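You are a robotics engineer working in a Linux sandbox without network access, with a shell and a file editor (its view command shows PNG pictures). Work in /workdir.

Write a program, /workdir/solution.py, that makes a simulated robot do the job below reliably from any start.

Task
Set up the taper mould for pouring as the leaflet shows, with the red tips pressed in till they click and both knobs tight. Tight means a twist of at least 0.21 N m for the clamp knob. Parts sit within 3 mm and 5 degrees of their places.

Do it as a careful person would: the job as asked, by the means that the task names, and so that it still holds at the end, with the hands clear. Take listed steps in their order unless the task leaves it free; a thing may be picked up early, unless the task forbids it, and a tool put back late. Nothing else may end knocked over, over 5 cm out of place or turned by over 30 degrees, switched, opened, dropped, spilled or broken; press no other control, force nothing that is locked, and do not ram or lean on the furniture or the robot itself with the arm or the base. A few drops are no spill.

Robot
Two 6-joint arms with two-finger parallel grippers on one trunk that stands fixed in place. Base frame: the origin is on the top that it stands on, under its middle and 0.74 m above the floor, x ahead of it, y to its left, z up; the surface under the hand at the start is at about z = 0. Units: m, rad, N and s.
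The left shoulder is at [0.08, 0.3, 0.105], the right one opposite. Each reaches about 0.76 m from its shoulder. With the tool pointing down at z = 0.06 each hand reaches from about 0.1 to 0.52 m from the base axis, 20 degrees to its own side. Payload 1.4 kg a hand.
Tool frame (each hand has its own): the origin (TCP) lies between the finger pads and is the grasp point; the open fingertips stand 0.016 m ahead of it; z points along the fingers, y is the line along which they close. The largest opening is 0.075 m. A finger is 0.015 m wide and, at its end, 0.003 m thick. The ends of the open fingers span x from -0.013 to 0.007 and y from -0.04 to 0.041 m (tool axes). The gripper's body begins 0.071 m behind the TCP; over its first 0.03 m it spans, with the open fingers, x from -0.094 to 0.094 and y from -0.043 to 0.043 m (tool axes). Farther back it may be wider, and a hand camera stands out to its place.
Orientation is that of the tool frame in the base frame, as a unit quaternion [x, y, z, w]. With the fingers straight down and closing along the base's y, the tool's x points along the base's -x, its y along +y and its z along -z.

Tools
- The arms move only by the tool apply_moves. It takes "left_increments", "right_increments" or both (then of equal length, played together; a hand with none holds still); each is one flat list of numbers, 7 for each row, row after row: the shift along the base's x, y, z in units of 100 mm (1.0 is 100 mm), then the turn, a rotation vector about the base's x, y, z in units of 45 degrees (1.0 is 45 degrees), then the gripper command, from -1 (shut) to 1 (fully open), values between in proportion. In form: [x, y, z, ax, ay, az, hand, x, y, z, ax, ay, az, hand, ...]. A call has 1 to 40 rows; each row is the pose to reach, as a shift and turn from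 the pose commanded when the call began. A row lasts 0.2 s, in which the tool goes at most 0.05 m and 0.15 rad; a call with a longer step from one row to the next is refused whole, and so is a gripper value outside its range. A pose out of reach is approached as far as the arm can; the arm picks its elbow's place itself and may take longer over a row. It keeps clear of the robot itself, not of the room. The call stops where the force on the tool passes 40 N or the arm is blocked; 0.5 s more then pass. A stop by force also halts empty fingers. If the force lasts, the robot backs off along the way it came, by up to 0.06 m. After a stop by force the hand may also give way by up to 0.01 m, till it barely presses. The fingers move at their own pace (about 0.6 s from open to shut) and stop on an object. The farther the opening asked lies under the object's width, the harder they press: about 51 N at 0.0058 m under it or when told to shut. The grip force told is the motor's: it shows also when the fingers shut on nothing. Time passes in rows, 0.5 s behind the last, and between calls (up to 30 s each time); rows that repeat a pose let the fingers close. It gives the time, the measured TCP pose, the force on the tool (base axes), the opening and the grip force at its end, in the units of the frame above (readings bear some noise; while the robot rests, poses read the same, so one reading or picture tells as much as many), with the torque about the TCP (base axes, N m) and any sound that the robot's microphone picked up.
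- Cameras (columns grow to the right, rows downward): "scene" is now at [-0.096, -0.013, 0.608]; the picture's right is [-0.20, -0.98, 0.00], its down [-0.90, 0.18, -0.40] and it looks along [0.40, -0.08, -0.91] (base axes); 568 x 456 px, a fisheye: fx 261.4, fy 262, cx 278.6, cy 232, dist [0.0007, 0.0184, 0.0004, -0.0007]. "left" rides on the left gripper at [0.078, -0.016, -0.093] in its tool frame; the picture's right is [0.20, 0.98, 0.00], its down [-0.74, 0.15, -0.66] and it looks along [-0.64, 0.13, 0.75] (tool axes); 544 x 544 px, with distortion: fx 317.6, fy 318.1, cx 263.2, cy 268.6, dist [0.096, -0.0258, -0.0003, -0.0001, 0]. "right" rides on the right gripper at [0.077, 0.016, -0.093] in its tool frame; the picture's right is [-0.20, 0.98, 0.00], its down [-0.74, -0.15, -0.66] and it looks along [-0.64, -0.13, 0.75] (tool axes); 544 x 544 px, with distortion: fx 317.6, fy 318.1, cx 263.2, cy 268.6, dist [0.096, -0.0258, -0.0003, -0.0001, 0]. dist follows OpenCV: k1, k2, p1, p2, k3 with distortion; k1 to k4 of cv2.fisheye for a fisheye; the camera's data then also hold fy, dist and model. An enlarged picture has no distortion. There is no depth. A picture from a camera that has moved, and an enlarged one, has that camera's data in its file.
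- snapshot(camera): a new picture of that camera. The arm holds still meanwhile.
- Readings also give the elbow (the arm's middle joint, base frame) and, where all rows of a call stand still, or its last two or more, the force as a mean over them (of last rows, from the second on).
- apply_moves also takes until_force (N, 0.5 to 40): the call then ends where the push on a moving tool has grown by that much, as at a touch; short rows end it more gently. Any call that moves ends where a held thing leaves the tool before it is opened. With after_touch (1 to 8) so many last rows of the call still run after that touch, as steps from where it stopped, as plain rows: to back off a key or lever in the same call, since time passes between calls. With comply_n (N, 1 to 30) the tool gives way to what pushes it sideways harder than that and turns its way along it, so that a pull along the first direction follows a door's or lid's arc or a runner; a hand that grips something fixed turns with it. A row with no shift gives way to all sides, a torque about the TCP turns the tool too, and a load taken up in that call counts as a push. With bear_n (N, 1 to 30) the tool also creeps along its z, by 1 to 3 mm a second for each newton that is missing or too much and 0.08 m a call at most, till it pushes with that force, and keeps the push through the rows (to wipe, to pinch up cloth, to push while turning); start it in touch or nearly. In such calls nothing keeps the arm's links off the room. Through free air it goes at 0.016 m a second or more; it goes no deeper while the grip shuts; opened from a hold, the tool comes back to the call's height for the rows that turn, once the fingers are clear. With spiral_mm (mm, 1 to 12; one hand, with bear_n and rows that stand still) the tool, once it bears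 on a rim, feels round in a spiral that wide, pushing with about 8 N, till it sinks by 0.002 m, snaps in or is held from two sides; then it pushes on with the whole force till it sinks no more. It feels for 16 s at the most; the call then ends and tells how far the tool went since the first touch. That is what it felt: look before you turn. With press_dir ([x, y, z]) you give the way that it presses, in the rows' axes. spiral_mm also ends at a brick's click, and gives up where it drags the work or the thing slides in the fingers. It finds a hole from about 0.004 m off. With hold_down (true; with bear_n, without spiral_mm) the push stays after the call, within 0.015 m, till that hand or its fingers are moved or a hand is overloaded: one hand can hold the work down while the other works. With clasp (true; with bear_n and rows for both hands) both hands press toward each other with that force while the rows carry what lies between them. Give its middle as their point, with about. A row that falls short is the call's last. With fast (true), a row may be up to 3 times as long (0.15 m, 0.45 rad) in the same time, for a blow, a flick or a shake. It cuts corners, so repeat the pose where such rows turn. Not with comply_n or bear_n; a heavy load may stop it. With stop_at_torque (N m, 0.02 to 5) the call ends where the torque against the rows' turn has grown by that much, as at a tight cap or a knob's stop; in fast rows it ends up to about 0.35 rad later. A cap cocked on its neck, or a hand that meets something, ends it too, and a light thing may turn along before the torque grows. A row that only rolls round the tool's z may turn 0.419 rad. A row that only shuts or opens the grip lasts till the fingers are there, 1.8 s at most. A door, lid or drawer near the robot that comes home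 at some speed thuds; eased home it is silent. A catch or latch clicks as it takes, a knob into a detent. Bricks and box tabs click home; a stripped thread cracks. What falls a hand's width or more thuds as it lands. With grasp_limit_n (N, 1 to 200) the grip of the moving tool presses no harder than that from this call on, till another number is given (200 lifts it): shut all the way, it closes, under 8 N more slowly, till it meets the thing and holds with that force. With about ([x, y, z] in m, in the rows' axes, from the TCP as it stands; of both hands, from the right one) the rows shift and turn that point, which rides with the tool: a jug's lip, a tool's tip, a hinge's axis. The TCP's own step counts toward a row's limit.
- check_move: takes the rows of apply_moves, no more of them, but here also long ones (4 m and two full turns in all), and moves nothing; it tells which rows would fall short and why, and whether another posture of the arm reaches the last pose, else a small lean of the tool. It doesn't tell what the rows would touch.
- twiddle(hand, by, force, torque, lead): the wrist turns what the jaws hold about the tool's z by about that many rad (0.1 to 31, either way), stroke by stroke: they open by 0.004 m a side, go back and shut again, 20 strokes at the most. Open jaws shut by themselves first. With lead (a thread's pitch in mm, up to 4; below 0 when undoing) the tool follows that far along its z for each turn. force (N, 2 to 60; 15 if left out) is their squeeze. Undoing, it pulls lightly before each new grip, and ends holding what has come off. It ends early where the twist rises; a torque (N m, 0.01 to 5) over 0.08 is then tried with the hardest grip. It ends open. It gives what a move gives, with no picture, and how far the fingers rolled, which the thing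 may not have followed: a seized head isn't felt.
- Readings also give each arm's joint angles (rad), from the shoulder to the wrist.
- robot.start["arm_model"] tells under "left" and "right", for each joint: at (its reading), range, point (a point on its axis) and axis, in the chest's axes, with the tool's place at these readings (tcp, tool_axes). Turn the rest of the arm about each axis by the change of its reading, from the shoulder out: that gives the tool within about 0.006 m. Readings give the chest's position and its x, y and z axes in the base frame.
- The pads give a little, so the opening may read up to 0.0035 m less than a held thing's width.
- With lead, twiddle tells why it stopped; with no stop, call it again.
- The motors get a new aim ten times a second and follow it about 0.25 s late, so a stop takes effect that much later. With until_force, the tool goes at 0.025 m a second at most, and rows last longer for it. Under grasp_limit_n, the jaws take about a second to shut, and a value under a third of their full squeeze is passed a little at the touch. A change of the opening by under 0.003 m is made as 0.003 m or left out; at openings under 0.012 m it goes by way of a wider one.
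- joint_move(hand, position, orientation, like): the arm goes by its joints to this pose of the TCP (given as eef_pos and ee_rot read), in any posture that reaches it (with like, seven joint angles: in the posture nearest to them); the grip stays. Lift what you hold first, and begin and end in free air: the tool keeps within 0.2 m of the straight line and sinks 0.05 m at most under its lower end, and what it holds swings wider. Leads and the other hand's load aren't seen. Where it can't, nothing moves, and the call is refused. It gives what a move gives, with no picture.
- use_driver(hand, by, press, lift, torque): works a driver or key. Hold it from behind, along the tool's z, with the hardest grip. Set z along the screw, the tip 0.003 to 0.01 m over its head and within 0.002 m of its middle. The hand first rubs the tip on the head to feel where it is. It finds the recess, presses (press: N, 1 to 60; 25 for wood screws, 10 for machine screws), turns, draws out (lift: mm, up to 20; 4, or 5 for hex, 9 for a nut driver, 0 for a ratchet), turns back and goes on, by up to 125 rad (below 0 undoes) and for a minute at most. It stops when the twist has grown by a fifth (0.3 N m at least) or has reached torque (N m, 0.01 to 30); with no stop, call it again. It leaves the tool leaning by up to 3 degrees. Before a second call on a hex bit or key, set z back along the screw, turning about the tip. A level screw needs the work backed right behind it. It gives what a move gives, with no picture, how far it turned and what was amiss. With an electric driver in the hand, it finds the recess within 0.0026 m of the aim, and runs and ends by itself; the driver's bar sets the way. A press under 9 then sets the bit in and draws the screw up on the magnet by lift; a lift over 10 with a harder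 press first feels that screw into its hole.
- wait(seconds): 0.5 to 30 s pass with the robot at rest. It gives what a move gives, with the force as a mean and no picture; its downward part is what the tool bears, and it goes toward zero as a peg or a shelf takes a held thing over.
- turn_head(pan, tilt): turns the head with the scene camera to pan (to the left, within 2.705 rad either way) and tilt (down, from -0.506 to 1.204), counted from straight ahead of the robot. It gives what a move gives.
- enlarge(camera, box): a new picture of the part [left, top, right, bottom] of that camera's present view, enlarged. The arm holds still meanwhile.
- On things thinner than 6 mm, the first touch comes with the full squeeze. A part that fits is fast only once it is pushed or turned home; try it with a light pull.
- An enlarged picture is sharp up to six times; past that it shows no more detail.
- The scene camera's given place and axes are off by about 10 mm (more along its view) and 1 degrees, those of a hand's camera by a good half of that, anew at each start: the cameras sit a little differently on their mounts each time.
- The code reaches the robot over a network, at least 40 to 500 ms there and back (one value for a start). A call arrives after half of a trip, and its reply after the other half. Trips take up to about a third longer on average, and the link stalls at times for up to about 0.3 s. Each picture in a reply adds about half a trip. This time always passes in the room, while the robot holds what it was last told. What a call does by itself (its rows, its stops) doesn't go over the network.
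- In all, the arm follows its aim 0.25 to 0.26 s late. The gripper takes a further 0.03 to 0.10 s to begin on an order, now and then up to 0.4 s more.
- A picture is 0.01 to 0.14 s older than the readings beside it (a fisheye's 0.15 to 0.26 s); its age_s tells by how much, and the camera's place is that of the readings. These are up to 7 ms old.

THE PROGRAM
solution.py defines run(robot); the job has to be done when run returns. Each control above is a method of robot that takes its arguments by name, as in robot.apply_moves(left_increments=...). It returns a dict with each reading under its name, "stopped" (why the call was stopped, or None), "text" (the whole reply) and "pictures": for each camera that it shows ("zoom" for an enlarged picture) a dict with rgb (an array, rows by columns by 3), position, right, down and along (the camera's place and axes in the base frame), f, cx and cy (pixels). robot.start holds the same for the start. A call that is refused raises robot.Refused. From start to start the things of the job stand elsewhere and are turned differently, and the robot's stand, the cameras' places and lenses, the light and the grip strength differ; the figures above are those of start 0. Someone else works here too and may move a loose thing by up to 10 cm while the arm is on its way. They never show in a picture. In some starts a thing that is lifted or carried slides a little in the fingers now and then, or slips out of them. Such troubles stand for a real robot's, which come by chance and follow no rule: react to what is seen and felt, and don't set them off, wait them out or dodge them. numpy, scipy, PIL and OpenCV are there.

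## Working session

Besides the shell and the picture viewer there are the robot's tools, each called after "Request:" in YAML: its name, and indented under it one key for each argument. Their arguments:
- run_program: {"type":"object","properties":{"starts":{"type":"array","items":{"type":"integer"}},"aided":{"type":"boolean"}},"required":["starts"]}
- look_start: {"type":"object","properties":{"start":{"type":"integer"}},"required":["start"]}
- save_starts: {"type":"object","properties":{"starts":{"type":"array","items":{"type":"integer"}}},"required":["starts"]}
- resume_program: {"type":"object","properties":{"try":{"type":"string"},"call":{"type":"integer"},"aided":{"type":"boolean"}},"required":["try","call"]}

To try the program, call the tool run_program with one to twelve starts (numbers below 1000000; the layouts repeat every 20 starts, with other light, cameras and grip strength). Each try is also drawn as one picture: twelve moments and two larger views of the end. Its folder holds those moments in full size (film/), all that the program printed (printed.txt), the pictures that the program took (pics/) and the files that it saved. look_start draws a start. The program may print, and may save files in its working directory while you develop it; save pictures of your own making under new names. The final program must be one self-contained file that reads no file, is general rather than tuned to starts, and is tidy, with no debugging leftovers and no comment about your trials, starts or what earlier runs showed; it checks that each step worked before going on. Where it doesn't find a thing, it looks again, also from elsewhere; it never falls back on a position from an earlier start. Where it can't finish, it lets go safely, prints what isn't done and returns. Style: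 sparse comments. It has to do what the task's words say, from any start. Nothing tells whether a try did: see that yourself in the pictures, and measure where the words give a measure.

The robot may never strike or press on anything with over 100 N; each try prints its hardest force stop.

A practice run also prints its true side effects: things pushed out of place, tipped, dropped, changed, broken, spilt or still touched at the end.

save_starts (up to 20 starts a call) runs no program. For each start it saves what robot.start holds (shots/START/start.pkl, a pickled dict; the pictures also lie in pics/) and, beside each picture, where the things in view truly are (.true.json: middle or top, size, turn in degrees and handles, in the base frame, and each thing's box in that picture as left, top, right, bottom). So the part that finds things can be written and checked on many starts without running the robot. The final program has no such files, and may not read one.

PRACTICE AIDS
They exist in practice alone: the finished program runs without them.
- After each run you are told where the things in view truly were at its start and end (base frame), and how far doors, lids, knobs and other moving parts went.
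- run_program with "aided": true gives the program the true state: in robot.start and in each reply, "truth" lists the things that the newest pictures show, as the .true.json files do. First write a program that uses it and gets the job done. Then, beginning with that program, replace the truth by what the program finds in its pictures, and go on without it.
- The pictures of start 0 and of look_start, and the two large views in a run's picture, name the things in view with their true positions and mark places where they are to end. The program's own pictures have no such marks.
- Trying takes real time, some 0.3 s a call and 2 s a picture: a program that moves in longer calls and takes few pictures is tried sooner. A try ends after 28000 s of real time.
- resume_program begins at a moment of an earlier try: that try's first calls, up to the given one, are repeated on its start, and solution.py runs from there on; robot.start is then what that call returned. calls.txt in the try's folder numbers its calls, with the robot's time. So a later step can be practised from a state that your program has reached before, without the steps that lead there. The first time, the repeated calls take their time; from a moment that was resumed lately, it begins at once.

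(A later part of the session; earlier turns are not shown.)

```bash
cd /workdir/runs/038_start97; ls; grep -n -v 'see#' notes.txt | grep -n -E '====|TROUBLE|SEATED|SCREWED|STOPPED' | cut -c1-200 | sed -n 1,100p
```

```text
calls.txt
cp0096.pkl
cp0121.pkl
cp0147.pkl
cp0174.pkl
cp0197.pkl
cp0256.pkl
cp0333.pkl
cp0380.pkl
cp0414.pkl
cp0451.pkl
cp0487.pkl
cp0523.pkl
cp0555.pkl
cp0593.pkl
cp0623.pkl
cp0733.pkl
cp0818.pkl
cp0840.pkl
cp0846.pkl
cp0852.pkl
cp0858.pkl
cp0864.pkl
film
film.png
fits.pkl
log.pkl
notes.txt
pics
printed.txt
res.pkl
see0001.jpg
see0002.jpg
see0003.jpg
see0004.jpg
see0005.jpg
see0006.jpg
see0007.jpg
see0008.jpg
see0009.jpg
see0010.jpg
see0011.jpg
see0012.jpg
see0013.jpg
see0014.jpg
see0015.jpg
see0016.jpg
see0017.jpg
see0018.jpg
see0019.jpg
see0020.jpg
see0021.jpg
see0022.jpg
see0023.jpg
see0024.jpg
see0025.jpg
see0026.jpg
see0027.jpg
see0028.jpg
see0029.jpg
see0030.jpg
see0031.jpg
see0032.jpg
see0033.jpg
see0034.jpg
see0035.jpg
see0036.jpg
see0037.jpg
see0038.jpg
see0039.jpg
see0040.jpg
see0041.jpg
see0042.jpg
see0043.jpg
see0044.jpg
see0045.jpg
see0046.jpg
see0047.jpg
see0048.jpg
see0049.jpg
see0050.jpg
see0051.jpg
see0052.jpg
see0053.jpg
see0054.jpg
see0055.jpg
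see0056.jpg
see0057.jpg
see0058.jpg
see0059.jpg
see0060.jpg
see0061.jpg
see0062.jpg
see0063.jpg
see0064.jpg
see0065.jpg
see0066.jpg
see0067.jpg
see0068.jpg
see0069.jpg
see0070.jpg
see0071.jpg
see0072.jpg
see0073.jpg
see0074.jpg
see0075.jpg
see0076.jpg
see0077.jpg
see0078.jpg
see0079.jpg
see0080.jpg
see0081.jpg
see0082.jpg
see0083.jpg
see0084.jpg
see0085.jpg
see0086.jpg
see0087.jpg
see0088.jpg
see0089.jpg
see0090.jpg
see0091.jpg
see0092.jpg
see0093.jpg
see0094.jpg
see0095.jpg
see0096.jpg
see0097.jpg
see0098.jpg
see0099.jpg
see0100.jpg
see0101.jpg
see0102.jpg
see0103.jpg
see0104.jpg
see0105.jpg
see0106.jpg
see0107.jpg
see0108.jpg
see0109.jpg
see0110.jpg
see0111.jpg
see0112.jpg
see0113.jpg
see0114.jpg
see0115.jpg
see0116.jpg
see0117.jpg
see0118.jpg
see0119.jpg
see0120.jpg
see0121.jpg
see0122.jpg
see0123.jpg
see0124.jpg
see0125.jpg
see0126.jpg
see0127.jpg
see0128.jpg
see0129.jpg
see0130.jpg
see0131.jpg
see0132.jpg
see0133.jpg
see0134.jpg
see0135.jpg
see0136.jpg
see0137.jpg
see0138.jpg
see0139.jpg
see0140.jpg
see0141.jpg
see0142.jpg
see0143.jpg
see0144.jpg
see0145.jpg
see0146.jpg
see0147.jpg
see0148.jpg
see0149.jpg
see0150.jpg
see0151.jpg
see0152.jpg
see0153.jpg
see0154.jpg
see0155.jpg
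see0156.jpg
see0157.jpg
see0158.jpg
see0159.jpg
see0160.jpg
see0161.jpg
see0162.jpg
see0163.jpg
see0164.jpg
see0165.jpg
see0166.jpg
see0167.jpg
see0168.jpg
see0169.jpg
see0170.jpg
see0171.jpg
see0172.jpg
see0173.jpg
see0174.jpg
see0175.jpg
see0176.jpg
see0177.jpg
see0178.jpg
see0179.jpg
see0180.jpg
see0181.jpg
see0182.jpg
see0183.jpg
see0184.jpg
see0185.jpg
see0186.jpg
see0187.jpg
see0188.jpg
see0189.jpg
see0190.jpg
see0191.jpg
see0192.jpg
see0193.jpg
see0194.jpg
see0195.jpg
see0196.jpg
see0197.jpg
see0198.jpg
see0199.jpg
see0200.jpg
see0201.jpg
see0202.jpg
see0203.jpg
see0204.jpg
see0205.jpg
see0206.jpg
see0207.jpg
see0208.jpg
see0209.jpg
see0210.jpg
see0211.jpg
see0212.jpg
see0213.jpg
see0214.jpg
see0215.jpg
see0216.jpg
see0217.jpg
see0218.jpg
see0219.jpg
see0220.jpg
see0221.jpg
see0222.jpg
see0223.jpg
see0224.jpg
see0225.jpg
see0226.jpg
see0227.jpg
see0228.jpg
see0229.jpg
see0230.jpg
see0231.jpg
see0232.jpg
see0233.jpg
see0234.jpg
see0235.jpg
see0236.jpg
see0237.jpg
see0238.jpg
see0239.jpg
see0240.jpg
see0241.jpg
see0242.jpg
see0243.jpg
see0244.jpg
see0245.jpg
see0246.jpg
see0247.jpg
see0248.jpg
see0249.jpg
see0250.jpg
see0251.jpg
see0252.jpg
see0253.jpg
see0254.jpg
see0255.jpg
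see0256.jpg
see0257.jpg
see0258.jpg
see0259.jpg
see0260.jpg
see0261.jpg
see0262.jpg
see0263.jpg
see0264.jpg
see0265.jpg
see0266.jpg
see0267.jpg
see0268.jpg
see0269.jpg
see0270.jpg
see0271.jpg
see0272.jpg
see0273.jpg
see0274.jpg
see0275.jpg
see0276.jpg
see0277.jpg
see0278.jpg
see0279.jpg
see0280.jpg
see0281.jpg
see0282.jpg
see0283.jpg
see0284.jpg
see0285.jpg
see0286.jpg
see0287.jpg
see0288.jpg
see0289.jpg
see0290.jpg
see0291.jpg
see0292.jpg
see0293.jpg
see0294.jpg
see0295.jpg
see0296.jpg
see0297.jpg
see0298.jpg
see0299.jpg
see0300.jpg
see0301.jpg
see0302.jpg
see0303.jpg
see0304.jpg
see0305.jpg
see0306.jpg
see0307.jpg
see0308.jpg
see0309.jpg
see0310.jpg
see0311.jpg
see0312.jpg
see0313.jpg
see0314.jpg
see0315.jpg
see0316.jpg
see0317.jpg
see0318.jpg
see0319.jpg
see0320.jpg
see0321.jpg
see0322.jpg
see0323.jpg
see0324.jpg
see0325.jpg
see0326.jpg
see0327.jpg
see0328.jpg
see0329.jpg
see0330.jpg
see0331.jpg
see0332.jpg
see0333.jpg
see0334.jpg
see0335.jpg
see0336.jpg
see0337.jpg
see0338.jpg
see0339.jpg
see0340.jpg
see0341.jpg
see0342.jpg
see0343.jpg
see0344.jpg
see0345.jpg
see0346.jpg
see0347.jpg
see0348.jpg
see0349.jpg
see0350.jpg
see0351.jpg
see0352.jpg
see0353.jpg
see0354.jpg
see0355.jpg
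see0356.jpg
see0357.jpg
see0358.jpg
see0359.jpg
see0360.jpg
see0361.jpg
see0362.jpg
see0363.jpg
see0364.jpg
see0365.jpg
see0366.jpg
see0367.jpg
see0368.jpg
see0369.jpg
see0370.jpg
see0371.jpg
see0372.jpg
see0373.jpg
see0374.jpg
see0375.jpg
see0376.jpg
see0377.jpg
see0378.jpg
see0379.jpg
see0380.jpg
see0381.jpg
see0382.jpg
see0383.jpg
see0384.jpg
see0385.jpg
see0386.jpg
see0387.jpg
see0388.jpg
see0389.jpg
see0390.jpg
see0391.jpg
see0392.jpg
see0393.jpg
see0394.jpg
see0395.jpg
see0396.jpg
see0397.jpg
see0398.jpg
see0399.jpg
see0400.jpg
see0401.jpg
see0402.jpg
see0403.jpg
see0404.jpg
see0405.jpg
see0406.jpg
see0407.jpg
see0408.jpg
see0409.jpg
see0410.jpg
see0411.jpg
see0412.jpg
see0413.jpg
see0414.jpg
see0415.jpg
see0416.jpg
see0417.jpg
see0418.jpg
see0419.jpg
see0420.jpg
see0421.jpg
see0422.jpg
see0423.jpg
see0424.jpg
see0425.jpg
see0426.jpg
see0427.jpg
see0428.jpg
see0429.jpg
see0430.jpg
see0431.jpg
see0432.jpg
see0433.jpg
see0434.jpg
see0435.jpg
see0436.jpg
see0437.jpg
see0438.jpg
see0439.jpg
see0440.jpg
see0441.jpg
see0442.jpg
see0443.jpg
see0444.jpg
see0445.jpg
see0446.jpg
see0447.jpg
see0448.jpg
see0449.jpg
see0450.jpg
see0451.jpg
see0452.jpg
see0453.jpg
see0454.jpg
see0455.jpg
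see0456.jpg
see0457.jpg
see0458.jpg
see0459.jpg
see0460.jpg
see0461.jpg
see0462.jpg
see0463.jpg
see0464.jpg
see0465.jpg
see0466.jpg
see0467.jpg
see0468.jpg
see0469.jpg
see0470.jpg
see0471.jpg
see0472.jpg
see0473.jpg
see0474.jpg
see0475.jpg
see0476.jpg
see0477.jpg
see0478.jpg
see0479.jpg
see0480.jpg
see0481.jpg
see0482.jpg
see0483.jpg
see0484.jpg
see0485.jpg
see0486.jpg
see0487.jpg
see0488.jpg
see0489.jpg
see0490.jpg
see0491.jpg
see0492.jpg
see0493.jpg
see0494.jpg
see0495.jpg
see0496.jpg
see0497.jpg
see0498.jpg
see0499.jpg
see0500.jpg
see0501.jpg
see0502.jpg
see0503.jpg
see0504.jpg
see0505.jpg
see0506.jpg
see0507.jpg
see0508.jpg
see0509.jpg
see0510.jpg
see0511.jpg
see0512.jpg
see0513.jpg
see0514.jpg
see0515.jpg
see0516.jpg
see0517.jpg
see0518.jpg
see0519.jpg
see0520.jpg
see0521.jpg
see0522.jpg
see0523.jpg
see0524.jpg
see0525.jpg
see0526.jpg
see0527.jpg
see0528.jpg
see0529.jpg
see0530.jpg
see0531.jpg
see0532.jpg
see0533.jpg
see0534.jpg
see0535.jpg
see0536.jpg
see0537.jpg
see0538.jpg
see0539.jpg
see0540.jpg
see0541.jpg
see0542.jpg
see0543.jpg
see0544.jpg
see0545.jpg
see0546.jpg
see0547.jpg
see0548.jpg
see0549.jpg
see0550.jpg
see0551.jpg
see0552.jpg
see0553.jpg
see0554.jpg
see0555.jpg
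see0556.jpg
see0557.jpg
see0558.jpg
see0559.jpg
see0560.jpg
see0561.jpg
see0562.jpg
see0563.jpg
see0564.jpg
see0565.jpg
see0566.jpg
see0567.jpg
see0568.jpg
see0569.jpg
see0570.jpg
see0571.jpg
see0572.jpg
see0573.jpg
see0574.jpg
see0575.jpg
see0576.jpg
see0577.jpg
see0578.jpg
see0579.jpg
see0580.jpg
see0581.jpg
see0582.jpg
see0583.jpg
see0584.jpg
see0585.jpg
see0586.jpg
see0587.jpg
see0588.jpg
see0589.jpg
see0590.jpg
see0591.jpg
see0592.jpg
see0593.jpg
see0594.jpg
see0595.jpg
see0596.jpg
see0597.jpg
see0598.jpg
see0599.jpg
see0600.jpg
see0601.jpg
see0602.jpg
see0603.jpg
see0604.jpg
see0605.jpg
see0606.jpg
see0607.jpg
see0608.jpg
see0609.jpg
see0610.jpg
see0611.jpg
see0612.jpg
see0613.jpg
see0614.jpg
see0615.jpg
see0616.jpg
see0617.jpg
see0618.jpg
see0619.jpg
see0620.jpg
see0621.jpg
see0622.jpg
see0623.jpg
see0624.jpg
see0625.jpg
see0626.jpg
see0627.jpg
solution.py
78:126:[96 128s] ==== PLAN tip left cost 4.0 lean 0 -0.08
92:157:[121 166s] SEATED tip 
93:158:[121 166s] ==== PLAN tip left cost 3.7 lean 10 -0.04
108:192:[147 202s] SEATED tip 
109:193:[147 202s] ==== PLAN tip left cost 3.3 lean 10 0.0
123:227:[174 241s] SEATED tip 
124:228:[174 241s] ==== PLAN tip left cost 5.1 lean 10 0.04
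137:254:[197 274s] SEATED tip 
138:255:[201 274s] ==== PLAN tip left cost 10.8 lean 10 0.08
141:258:[241 282s] ==== RELAY tip left 6.0945336987370275 [ 0.32 -0.  ] 0.0 0.0 lean 20
151:272:[256 325s] ==== PLAN tip right cost 3.8 lean 10 0.08
186:348:[323 396s] !!!! TROUBLE the tip is not right down
188:358:[333 402s] ==== PLAN tip right cost 4.6 lean 10 0.08
202:388:[358 437s] SEATED tip 
209:401:[380 442s] ==== PLAN brace right cost 2.1 lean 30 0.0
230:446:[411 489s] SEATED brace 
233:451:[415 494s] ==== PLAN tube left cost 2.6 lean 20 0.08
260:502:[451 546s] SEATED tube 
261:503:[452 546s] ==== PLAN tube left cost 2.9 lean 10 0.04
287:550:[487 596s] SEATED tube 
288:551:[488 596s] ==== PLAN tube left cost 1.9 lean 20 0.0
314:599:[523 649s] SEATED tube 
315:600:[523 649s] ==== PLAN tube left cost 1.8 lean 20 -0.04
338:644:[555 697s] SEATED tube 
339:645:[555 697s] ==== PLAN tube left cost 1.0 lean 20 -0.08
361:688:[586 739s] SEATED tube 
368:701:[593 744s] ==== PLAN trough left cost 1.7 lean 20 0.0
385:740:[620 780s] SEATED trough 
388:745:[628 785s] ==== PLAN knob right cost 7.2 lean 38 -0.148
443:832:[731 1097s] SCREWED False 123.90177813020973 turned 1879.7018991964642
444:833:[734 1100s] ==== PLAN knob right cost 2.2 lean 30 0.148
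485:923:[810 1280s] !!!! TROUBLE the knob has come off its post
488:1090:[834 1287s] ==== PLAN knob left cost inf lean 31 0.148
489:1091:[834 1287s] !!!! TROUBLE the knob is out of reach
490:1096:[840 1287s] ==== PLAN knob left cost inf lean 31 0.148
491:1097:[840 1287s] !!!! TROUBLE the knob is out of reach
492:1102:[846 1287s] ==== PLAN knob left cost inf lean 31 0.148
493:1103:[846 1287s] !!!! TROUBLE the knob is out of reach
494:1108:[852 1287s] ==== PLAN knob left cost inf lean 30 0.148
495:1109:[852 1287s] !!!! TROUBLE the knob is out of reach
496:1114:[858 1287s] ==== PLAN knob left cost inf lean 30 0.148
497:1115:[858 1287s] !!!! TROUBLE the knob is out of reach
498:1120:[864 1287s] ==== PLAN knob left cost inf lean 30 0.148
499:1121:[864 1287s] !!!! TROUBLE the knob is out of reach
500:1126:[870 1287s] !!!! STOPPED too many troubles
```

```bash
cd /workdir; cat src/1_geo.py | sed -n 60,218p
```

```text
def flat(x, y, z=0.0, yaw=0.0):
    return pose((x, y, z), spin(2, yaw))


def inv(T):
    return pose(-T[:3, :3].T @ T[:3, 3], T[:3, :3].T)


def at(T, p):
    return np.asarray(p, float) @ T[:3, :3].T + T[:3, 3]


def step(x):
    return pose(x[:3], rot(x[3:6]))


def unstep(T):
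    return np.r_[T[:3, 3], rotvec(T[:3, :3])]


def adjoint(T):
    R = T[:3, :3]
    return np.block([[R, np.cross(T[:3, 3], R.T).T], [0 * R, R]])


def shifted(T, d):
    return pose(T[:3, 3] + d, T[:3, :3])


def turned(T, v, about):
    R = rot(v)
    return pose(about + R @ (T[:3, 3] - about), R @ T[:3, :3])


def backed(T, d):
    return shifted(T, -d * T[:3, 2])


def apart(A, B):
    """Distance and angle between two poses."""
    return length(A[:3, 3] - B[:3, 3]), length(rotvec(A[:3, :3] @ B[:3, :3].T))


def yaw_of(T):
    return math.atan2(T[1, 0], T[0, 0])


def tilt_of(T):
    return math.acos(np.clip(T[2, 2], -1, 1))


def aim(p, heading, lean):
    """Tool pose at p with level jaws; the fingers lean from straight down toward heading."""
    return pose(p, spin(2, heading) @ spin(1, math.pi - lean))


# ---------------------------------------------------------------- kinematics

SIDE = {"left": -1.0, "right": 1.0}
UPPER, FORE, CRANK, WRIST = 0.264, 0.25225, 0.2402, 0.074
TOOL = np.array([0.044, 0.0, 0.1663])
LOW = np.array([-2.583, -1.535, 0.035, -1.535, 0.035, -2.059])
HIGH = np.array([3.019, 2.059, 3.054, 1.535, 3.106, 2.059])
PARK = np.array([0.0, -0.7, 1.6, 0.3, 1.57, 0.0])
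WIDEST = 0.075
PAD = np.array([-1, 0, 6]) * MM


def hand_balls():
    """Balls that fill the hand: x, y, z, radius, margin wanted (mm), and the side of a finger's ball."""
    balls = [(x, y, -70, 24, 5, 0) for x in (-78, -44, -12) for y in (-22, 22)]
    balls += [(-44, 0, z, 32, 6, 0) for z in (-110, -145, -175)] + [(x, 0, -109, 9, 5, 0) for x in (5, 30, 55)]
    for z in (14.5, 10, 4, -3, -11, -20, -30, -42, -58):
        r = np.interp(z, (-58, -40, -20, 0, 16), (11, 12.5, 9, 4, 1.5))
        back, front = np.interp(z, (-46, -32, -17, 0, 14), (-88, -60, -33, -20, -8)), 8 - 0.08 * z
        balls += [(x, side * r, z, r, 0.5 + 0.06 * (16 - z), side)
                  for x in np.linspace(back + r, front - r, 3 if z > -25 else 4) for side in (-1, 1)]
    return np.array(balls) * [MM, MM, MM, MM, MM, 1]


HAND = hand_balls()
# Balls that fill the links: the link, how far along it and across it (mm), and the radius.
LINKS = np.array([(1, 40, 0, 44), (1, 90, 0, 34), (1, 135, 0, 32), (1, 180, 0, 33), (1, 225, 0, 40), (2, 0, 0, 50),
                  (2, 20, 35, 50), (2, 65, 45, 50), (2, 115, 34, 36), (2, 160, 22, 33), (2, 205, 11, 35),
                  (3, 0, 0, 44), (3, 40, 0, 40)])
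RADII = np.r_[HAND[:, 3], 19 * MM, 36 * MM, LINKS[:, 3] * MM]
FINGERS = np.flatnonzero(HAND[:, 5])
MARGINS = np.r_[HAND[:, 4], 5 * MM, 6 * MM, np.full(len(LINKS), 10 * MM)]


class Linkage:
    """The geometry of an arm. Most methods take one posture or many."""

    def __init__(self, hand):
        self.side, self.upper, self.low, self.high = SIDE[hand], UPPER, LOW, HIGH
        self.mount = pose((0.06, -0.3 * self.side, 0.105))

    def chain(self, q):
        """The tool's pose, a point on each joint's axis, and that axis."""
        s, q = self.side, np.moveaxis(q, -1, 0)
        swing, pitch = self.mount[:3, :3] @ spin(2, s * q[0]), q[1] + q[2] + q[3]
        out, across, up = swing[..., 0], swing[..., 1], swing[..., 2]
        points = [self.mount[:3, 3] + d * out for d in (0, 0.02)]
        for link, a in ((self.upper, q[1]), (FORE, q[1] + q[2] - CRANK), (WRIST, pitch)):
            points.append(points[-1] + link * (np.sin(a)[..., None] * out + np.cos(a)[..., None] * up))
        wrist = swing @ spin(1, pitch)
        R = wrist @ spin(0, s * (q[4] - math.pi / 2)) @ spin(2, s * q[5])
        axes = [s * up, across, across, across, s * wrist[..., 0], s * R[..., 2]]
        return pose(points[4] + R @ TOOL, R), np.stack(points + points[-1:], -2), np.stack(axes, -2)

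    def fk(self, q):
        return self.chain(q)[0]

    def ik(self, T, margin=0.0):
        """The posture for a tool pose, or None where it is out of reach."""
        s, back = self.side, self.mount[:3, :3].T
        w = back @ (T[:3, 3] - T[:3, :3] @ TOOL - self.mount[:3, 3])
        swing = math.atan2(w[1], w[0])
        M = spin(2, -swing) @ back @ T[:3, :3]
        pitch = math.atan2(M[0, 2], M[2, 2]) % (2 * math.pi)
        u = math.hypot(w[0], w[1]) - 0.02 - WRIST * math.sin(pitch)
        v = w[2] - WRIST * math.cos(pitch)
        c = (u * u + v * v - self.upper ** 2 - FORE ** 2) / (2 * self.upper * FORE)
        if abs(c) > 1 or abs(M[1, 2]) > 1:
            return None
        bend = math.acos(c)
        rise = math.atan2(u, v) - math.atan2(FORE * math.sin(bend), self.upper + FORE * c)
        q = np.array([s * swing, rise, bend + CRANK, wrap(pitch - rise - bend - CRANK),
                      math.pi / 2 - s * math.asin(M[1, 2]), s * math.atan2(M[1, 0], M[1, 1])])
        return q if (q > self.low + margin).all() and (q < self.high - margin).all() and bend > 5 * margin else None

    def raised(self, q, height):
        """The posture with the tool that much higher, leaning outward as far as its reach demands."""
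        T, _, axes = self.chain(q)
        T = shifted(T, height * UP)
        higher = (self.ik(turned(T, -lean * axes[1], T[:3, 3]), 0.04) for lean in np.arange(0, 1.5, 0.05))
        return next((posture for posture in higher if posture is not None), q)

    def leverage(self, q, point=PAD):
        """The joint torques from a newton that pushes up on a point of the tool."""
        T, points, axes = self.chain(q)
        return np.cross(axes, (T @ np.r_[point, 1])[..., None, :3] - points)[..., 2]

    def own_weight(self, q):
        T, points, axes = self.chain(q)
        centres = np.array([points[1:3].mean(0), points[2:4].mean(0), points[4], at(T, (-0.04, 0, -0.09))])
        borne = np.array([[14, 10, 8, 7]] * 2 + [[0, 10, 8, 7], [0, 0, 8, 7]] + [[0, 0, 0, 7]] * 2)
        return -(np.cross(axes[:, None], centres - points[:, None])[..., 2] * borne).sum(1)

    def balls(self, q, gap):
        """Centres of the balls of hand, camera, wrist motor and links."""
        T, points, axes = self.chain(q)
        local = np.vstack([HAND[:, :3] + HAND[:, 5:] * [0, gap / 2, 0], (0.085, 0.016 * self.side, -0.103)])
        motor = points[..., 4:5, :] - 0.05 * self.side * axes[..., 4:5, :]
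        along = unit(np.diff(points, axis=-2))[..., LINKS[:, 0], :]
        across = np.cross(along, axes[..., 1:2, :])
        links = points[..., LINKS[:, 0], :] + MM * (LINKS[:, 1:2] * along + LINKS[:, 2:3] * across)
        return np.concatenate([local @ np.swapaxes(T[..., :3, :3], -1, -2) + T[..., None, :3, 3], motor, links], -2)
```

```bash
cd /workdir/runs/038_start97; sed -n 833,935p notes.txt | cut -c1-260 | grep -v 'travel' | awk '/see#/{print substr($0,1,140);next}{print}'
```

```text
[734 1100s] ==== PLAN knob right cost 2.2 lean 30 0.148
[736 1106s]   see#390 right knob n=105 shown=1.00 share=0.84 chi=9 [-1.2  1.3 -1.4] [0.3 0.3 0. ]
[736 1106s]     knob [ 224.3 -259.3   12.2] yaw 2.8 tilt 0.0 sd [0.5 0.3 0.1]
[738 1109s]   see#391 right knob n=107 shown=1.00 share=0.55 chi=1 [-0.2 -0.  -0.3] [-0.   0.  -0.1]
[738 1109s] at grip [-2.07  0.69 -0.44]
[740 1111s]   see#392 right knob n=107 shown=1.00 share=0.53 chi=1 [ 0.   0.1 -0.1] [ 0. -0. -0.]
[740 1111s] at grip [-0.64  0.28 -0.72]
[741 1113s] shut 32.099999999999994 29.5
[743 1114s]   see#393 right knob n=101 shown=0.94 share=0.79 chi=2 [-1.3  1.1  0.4] [-0.2 -0.5  0.2]
[743 1114s] in hand [-1.18  0.21  1.14] [ 0.25  0.87 -0.06] gap 32.1
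[744 1119s] strokes -83.07888029396938 77.34930234266113 135.0
[746 1120s]   see#394 right base n=389 shown=0.63 share=0.34 chi=1 [ 0.3  0.2 -0.3] [-0.  0.  0.]
[746 1120s]   see#395 right base n=389 shown=0.63 share=0.35 chi=1 [ 0.1  0.2 -0.4] [-0.1  0.1  0.1]
[746 1120s]   see#396 right knob n=101 shown=0.94 share=0.80 chi=0 [-0.  -0.  -0.1] [-0.   0.   0.1]
[747 1120s]   see#397 right knob n=101 shown=0.94 share=0.75 chi=0 [-0.  0.  0.] [ 0. -0.  0.]
[748 1120s]   see#398 scene base n=567 shown=0.95 share=0.41 chi=8 [ 0.1 -0.6 -0.1] [-0.  -0.1  0.2]
[748 1120s]   see#399 scene base n=563 shown=0.95 share=0.65 chi=8 [-0.1  1.7 -0.1] [-0.   0.1  2.4]
[748 1120s] hover [-1.8  7.6 12.2] [-0.2 -0.2 -2.2] F [1.2, 0.2, 0.8] Mz -0.05 gap 32.1 
[749 1124s]   land [-0.1 -0.4  2.3] [-0.2 -0.7 -0.4] F [-1.6, -0.1, 1.5] Mz -0.07 gap 32.1 
[750 1125s]   lower 0 [ 0.7 -0.6  2.1] [-0.3 -0.7 -0.2] F [0.1, -0.6, 2.6] Mz -0.01 gap 32.1 
[751 1126s]   lower 4 [ 0.4 -0.1  0.4] [-0.2 -0.4 -0.1] F [-0.2, -0.3, 6.3] Mz 0.01 gap 32.1 
[753 1127s]   see#400 right base n=359 shown=0.58 share=0.33 chi=3 [ 0.7 -0.5 -0.8] [-0.  -0.3  0. ]
[753 1127s]   see#401 right base n=362 shown=0.59 share=0.38 chi=9 [ 0.  -1.9 -1.2] [ 0.1 -0.4 -1.8]
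[753 1127s]   see#402 right knob n=101 shown=0.94 share=0.73 chi=0 [-0.1  0.  -0. ] [ 0.1  0.1 -0. ]
[754 1127s]   see#403 right knob n=101 shown=0.94 share=0.67 chi=0 [-0.   0.   0.1] [0. 0. 0.]
[755 1127s]   see#404 scene base n=562 shown=0.95 share=0.67 chi=2 [-0.  -0.1 -0.1] [ 0.   0.1 -0. ]
[755 1127s] down [ 0.7 -0.8  1. ] [-0.1 -0.4 -0. ] F [-2.1, -2.2, -2.4] Mz -0.02 gap 32.1 
[756 1131s] engage [-1.3 -4.6  1.6] [ -1.2  -0.4 -67.6] F [0.9, -1.5, 0.9] Mz 0.01 gap 32.1 
[757 1132s] pull [ 0.4 -0.3  8.2] [ -0.3   0.2 -67.4] F [-0.7, -1.5, -1.0] Mz 0.01 gap 32.1 
[760 1138s]   see#405 right base n=388 shown=0.62 share=0.34 chi=5 [ 0.8 -0.6 -0.5] [-0.2 -0.2  0.1]
[760 1138s]   see#406 right base n=383 shown=0.62 share=0.36 chi=5 [-3.5 -0.4  0.5] [ 0.2 -0.1  0.2]
[760 1138s]   see#407 right knob n=101 shown=0.94 share=0.75 chi=0 [-0.  -0.  -0.1] [-0.  0.  0.]
[761 1138s]   see#408 right knob n=101 shown=0.94 share=0.74 chi=0 [0. 0. 0.] [ 0. -0. -0.]
[762 1138s]   see#409 scene base n=569 shown=0.96 share=0.62 chi=8 [-0.1 -0.2 -0.2] [ 0.1  0.1 -0.1]
[762 1138s]   see#410 scene base n=570 shown=0.96 share=0.66 chi=1 [-0.  -0.7 -0.1] [-0.   0.  -0.3]
[762 1138s] hover [ 0.  -0.6 12.9] [-0.2 -0.2 -0.4] F [0.4, 0.7, 1.1] Mz 0.0 gap 32.1 
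[763 1141s]   land [ 0.3 -0.7  1.3] [-0.3 -0.4 -0.1] F [1.7, 1.2, 2.3] Mz -0.01 gap 32.1 
[764 1142s]   lower 0 [ 0.7 -1.5  1.1] [-0.4 -0.4 -0.1] F [1.6, -1.0, 3.2] Mz -0.02 gap 32.1 
[766 1143s]   see#411 right base n=357 shown=0.58 share=0.32 chi=2 [-0.6  0.1 -0.2] [ 0.1 -0.   0. ]
[766 1143s]   see#412 right base n=356 shown=0.58 share=0.33 chi=5 [-1.1 -2.2 -0.3] [-0.1  0.  -1.8]
[766 1143s]   see#413 right knob n=101 shown=0.94 share=0.67 chi=0 [-0.  -0.  -0.1] [0.  0.1 0.1]
[767 1143s]   see#414 right knob n=101 shown=0.94 share=0.70 chi=0 [0.  0.  0.1] [ 0. -0.  0.]
[768 1143s]   see#415 scene base n=562 shown=0.95 share=0.67 chi=2 [-0.   0.  -0.1] [ 0.  0. -0.]
[768 1143s] down [ 0.5 -1.4  1.3] [-0.3 -0.3 -0.1] F [-1.0, -1.5, -1.0] Mz -0.03 gap 32.1 
[769 1151s] engage [-1.4  7.4  1.7] [  1.    0.7 -66.9] F [-0.6, -2.1, 1.9] Mz 0.03 gap 31.8 
[770 1152s] pull [-0.2  0.4  7. ] [  0.3  -0.3 -67.8] F [-0.1, -1.6, -1.5] Mz 0.03 gap 31.8 
[773 1157s]   see#416 right base n=384 shown=0.62 share=0.30 chi=1 [-0.2  0.2  0.6] [0.1 0.  0. ]
[773 1157s]   see#417 right base n=387 shown=0.62 share=0.33 chi=5 [-3.5  0.3  0.7] [ 0.2 -0.1 -0.1]
[773 1157s]   see#418 right knob n=102 shown=0.95 share=0.41 chi=3 [-0.1 -0.1  0.1] [-0.  0. -0.]
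[773 1157s]   see#419 right knob n=99 shown=0.93 share=0.68 chi=7 [-0.3 -0.7 -0.3] [-1.2  2.  -0. ]
[774 1157s]   see#420 right knob n=99 shown=0.93 share=0.55 chi=1 [ 0.  -0.   0.1] [-0.   0.1 -0.1]
[774 1157s]   see#421 right knob n=99 shown=0.93 share=0.65 chi=1 [-0.2  0.2  0.3] [-0.4  0.8 -0.2]
[774 1157s]   see#422 right knob n=99 shown=0.93 share=0.64 chi=1 [-0.2  0.2  0.3] [-0.3  0.9 -0.2]
[775 1157s]   see#423 scene base n=571 shown=0.96 share=0.61 chi=16 [-0.1  0.2 -0. ] [-0.1  0.1 -0.2]
[775 1157s]   see#424 scene base n=571 shown=0.96 share=0.66 chi=2 [-0.1  0.5 -0.1] [-0.   0.  -0.6]
[775 1157s] hover [-0.6 -0.9 14.4] [-1.7  2.5 -0.4] F [-0.6, 1.0, 1.2] Mz -0.03 gap 31.8 
[776 1161s]   land [ 0.  -1.3  1.2] [-0.5 -0.1 -0.1] F [1.4, 2.1, 2.1] Mz 0.02 gap 31.8 
[777 1162s]   lower 0 [ 0.2 -1.5  0.9] [-0.7 -0.5 -0. ] F [0.4, 1.0, 1.3] Mz 0.05 gap 31.8 
[779 1163s]   see#425 right base n=374 shown=0.60 share=0.28 chi=2 [ 0.1  0.4 -0.3] [ 0.1 -0.1 -0.1]
[779 1163s]   see#426 right base n=387 shown=0.63 share=0.40 chi=11 [ 0.8 -0.2 -1.5] [ 0.2 -0.4 -2.4]
[779 1163s]   see#427 right knob n=99 shown=0.93 share=0.75 chi=3 [-0.3  0.2 -0. ] [ 0.2  0.5 -0.8]
[780 1163s]   see#428 right knob n=99 shown=0.93 share=0.60 chi=1 [ 0. -0.  0.] [-0.  -0.1 -0.2]
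[780 1163s]   see#429 right knob n=96 shown=0.91 share=0.67 chi=1 [-0.1  0.1  0.2] [-0.3  0.6 -0.5]
[780 1163s]   see#430 right knob n=97 shown=0.92 share=0.63 chi=1 [-0.   0.   0.2] [ 0.   0.5 -0.5]
[781 1163s]   see#431 scene base n=564 shown=0.95 share=0.63 chi=13 [-0.   0.2  0. ] [-0.1  0.1 -0.2]
[781 1163s]   see#432 scene base n=563 shown=0.95 share=0.67 chi=2 [ 0.1  0.6 -0.1] [-0.  -0.  -0.5]
[781 1163s] down [-0.7 -2.1  1.3] [-0.4 -0.1 -1. ] F [-0.7, 0.1, -1.5] Mz 0.0 gap 31.8 
[782 1172s] engage [-1.8  7.7  1.2] [  1.4   1.1 -66.7] F [-1.2, -2.0, 3.1] Mz -0.03 gap 31.5 
[783 1173s] pull [-1.   1.   6.3] [  0.2   0.6 -67.4] F [-0.3, -2.0, -2.7] Mz 0.04 gap 31.5 
[786 1184s] stroke 0 z 130.13 yaw -67 [-0.8, -2.4, -1.2] 0.01 31.8 
[788 1188s]   see#433 right base n=493 shown=0.93 share=0.21 chi=9 [ 1.3  1.7 -1.1] [ 0.1 -0.4 -0.1]
[788 1188s]   see#434 right base n=499 shown=0.94 share=0.27 chi=12 [-2.4  0.2 -0.3] [ 0.1 -0.5  1.6]
[789 1188s]   see#435 right knob n=107 shown=1.00 share=0.45 chi=19 [-2.3  2.8  2. ] [ 0.1 -0.1 -7.7]
[789 1188s]   knob at [148.     0.   129.67] reckoned 129.66596047692707
[790 1194s] stroke 1 z 129.67 yaw -67 [0.6, -2.4, -1.4] 0.05 31.5 
[792 1203s] stroke 2 z 129.20 yaw -67 [1.3, -0.4, -0.2] 0.05 32.099999999999994 
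[794 1212s] stroke 3 z 128.73 yaw -68 [0.6, -3.6, -0.5] 0.03 31.5 
[796 1221s] stroke 4 z 128.26 yaw -67 [-0.9, -0.9, -0.2] 0.02 31.5 
[798 1231s] stroke 5 z 127.79 yaw -67 [-0.7, -2.5, 0.3] 0.0 31.5 
[800 1235s]   see#436 right base n=505 shown=0.93 share=0.20 chi=6 [ 0.6 -2.  -1.1] [-0.3 -0.2 -0. ]
[800 1235s]   see#437 right base n=482 shown=0.90 share=0.38 chi=15 [-1.4 -2.4 -1.1] [ 0.2 -0.4 -2.3]
[801 1235s]   see#438 right knob n=107 shown=1.00 share=0.32 chi=18 [0.3 3.1 6.3] [ 0.2 -0.1 -9.7]
[801 1235s]   knob at [148.     0.   127.32] reckoned 127.32278146186968
[802 1241s] stroke 6 z 127.32 yaw -67 [-0.7, -2.9, -0.8] 0.02 31.5 
[804 1250s] stroke 7 z 126.85 yaw -68 [-0.1, -2.0, -0.3] 0.05 31.8 
[806 1260s] stroke 8 z 126.39 yaw -67 [-0.3, -2.0, -1.3] 0.02 30.9 
[808 1269s] stroke 9 z 125.92 yaw -67 [-1.7, -2.7, 0.7] 0.04 30.9 
[810 1280s] stroke 10 z 125.45 yaw -67 [0.4, -1.7, -0.1] 0.04 0.0 
[810 1280s] !!!! TROUBLE the knob has come off its post
[814 1287s]   see#439 scene base n=594 shown=1.00 share=0.51 chi=25 [-0.   0.3  0.2] [-0.2  0.1 -0.2]
[814 1287s]   see#440 scene base n=594 shown=1.00 share=0.65 chi=2 [ 0.   1.2 -0.1] [-0.   0.  -0.7]
[816 1287s]   see#441 scene pin block n=305 shown=1.00 share=0.99 chi=1 [ 0.   0.1 -0. ] [-0.  0.  0.]
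[818 1287s]   see#442 scene bridge n=109 shown=0.79 share=0.76 chi=3 [ 0. -0.  0.] [0. 0. 0.]
[827 1287s]   see#443 scene knob n=102 shown=1.00 share=0.03 chi=1 [ 0.1 -0.  -0. ] [ 0.  0. -1.]
[827 1287s]   see#444 scene knob n=102 shown=1.00 share=0.62 chi=35 [21.6 -6.2  0.1] [ 0.1  0.2 -6.5]
[829 1287s]   see#445 scene knob n=52 shown=0.52 share=0.41 chi=3 [  2.4 -13.9   0. ] [ 0.  -0.  15.5]
[829 1287s]   see#446 scene knob n=50 shown=0.50 share=0.45 chi=2 [  1.  -13.5  -0. ] [-0. -0. -1.]
[829 1287s]   see#447 scene knob n=83 shown=0.75 share=0.55 chi=3 [ 4.5 -8.3  8.8] [-4.1 -1.8  1.7]
[829 1287s]   see#448 scene knob n=81 shown=0.73 share=0.49 chi=5 [ 2.7 -9.4  5.1] [12.7 -1.5 -5.4]
[829 1287s]   see#449 scene knob n=83 shown=0.75 share=0.48 chi=14 [ 2.4 -2.8  4.2] [ 31.2  -1.8 -13.1]
```

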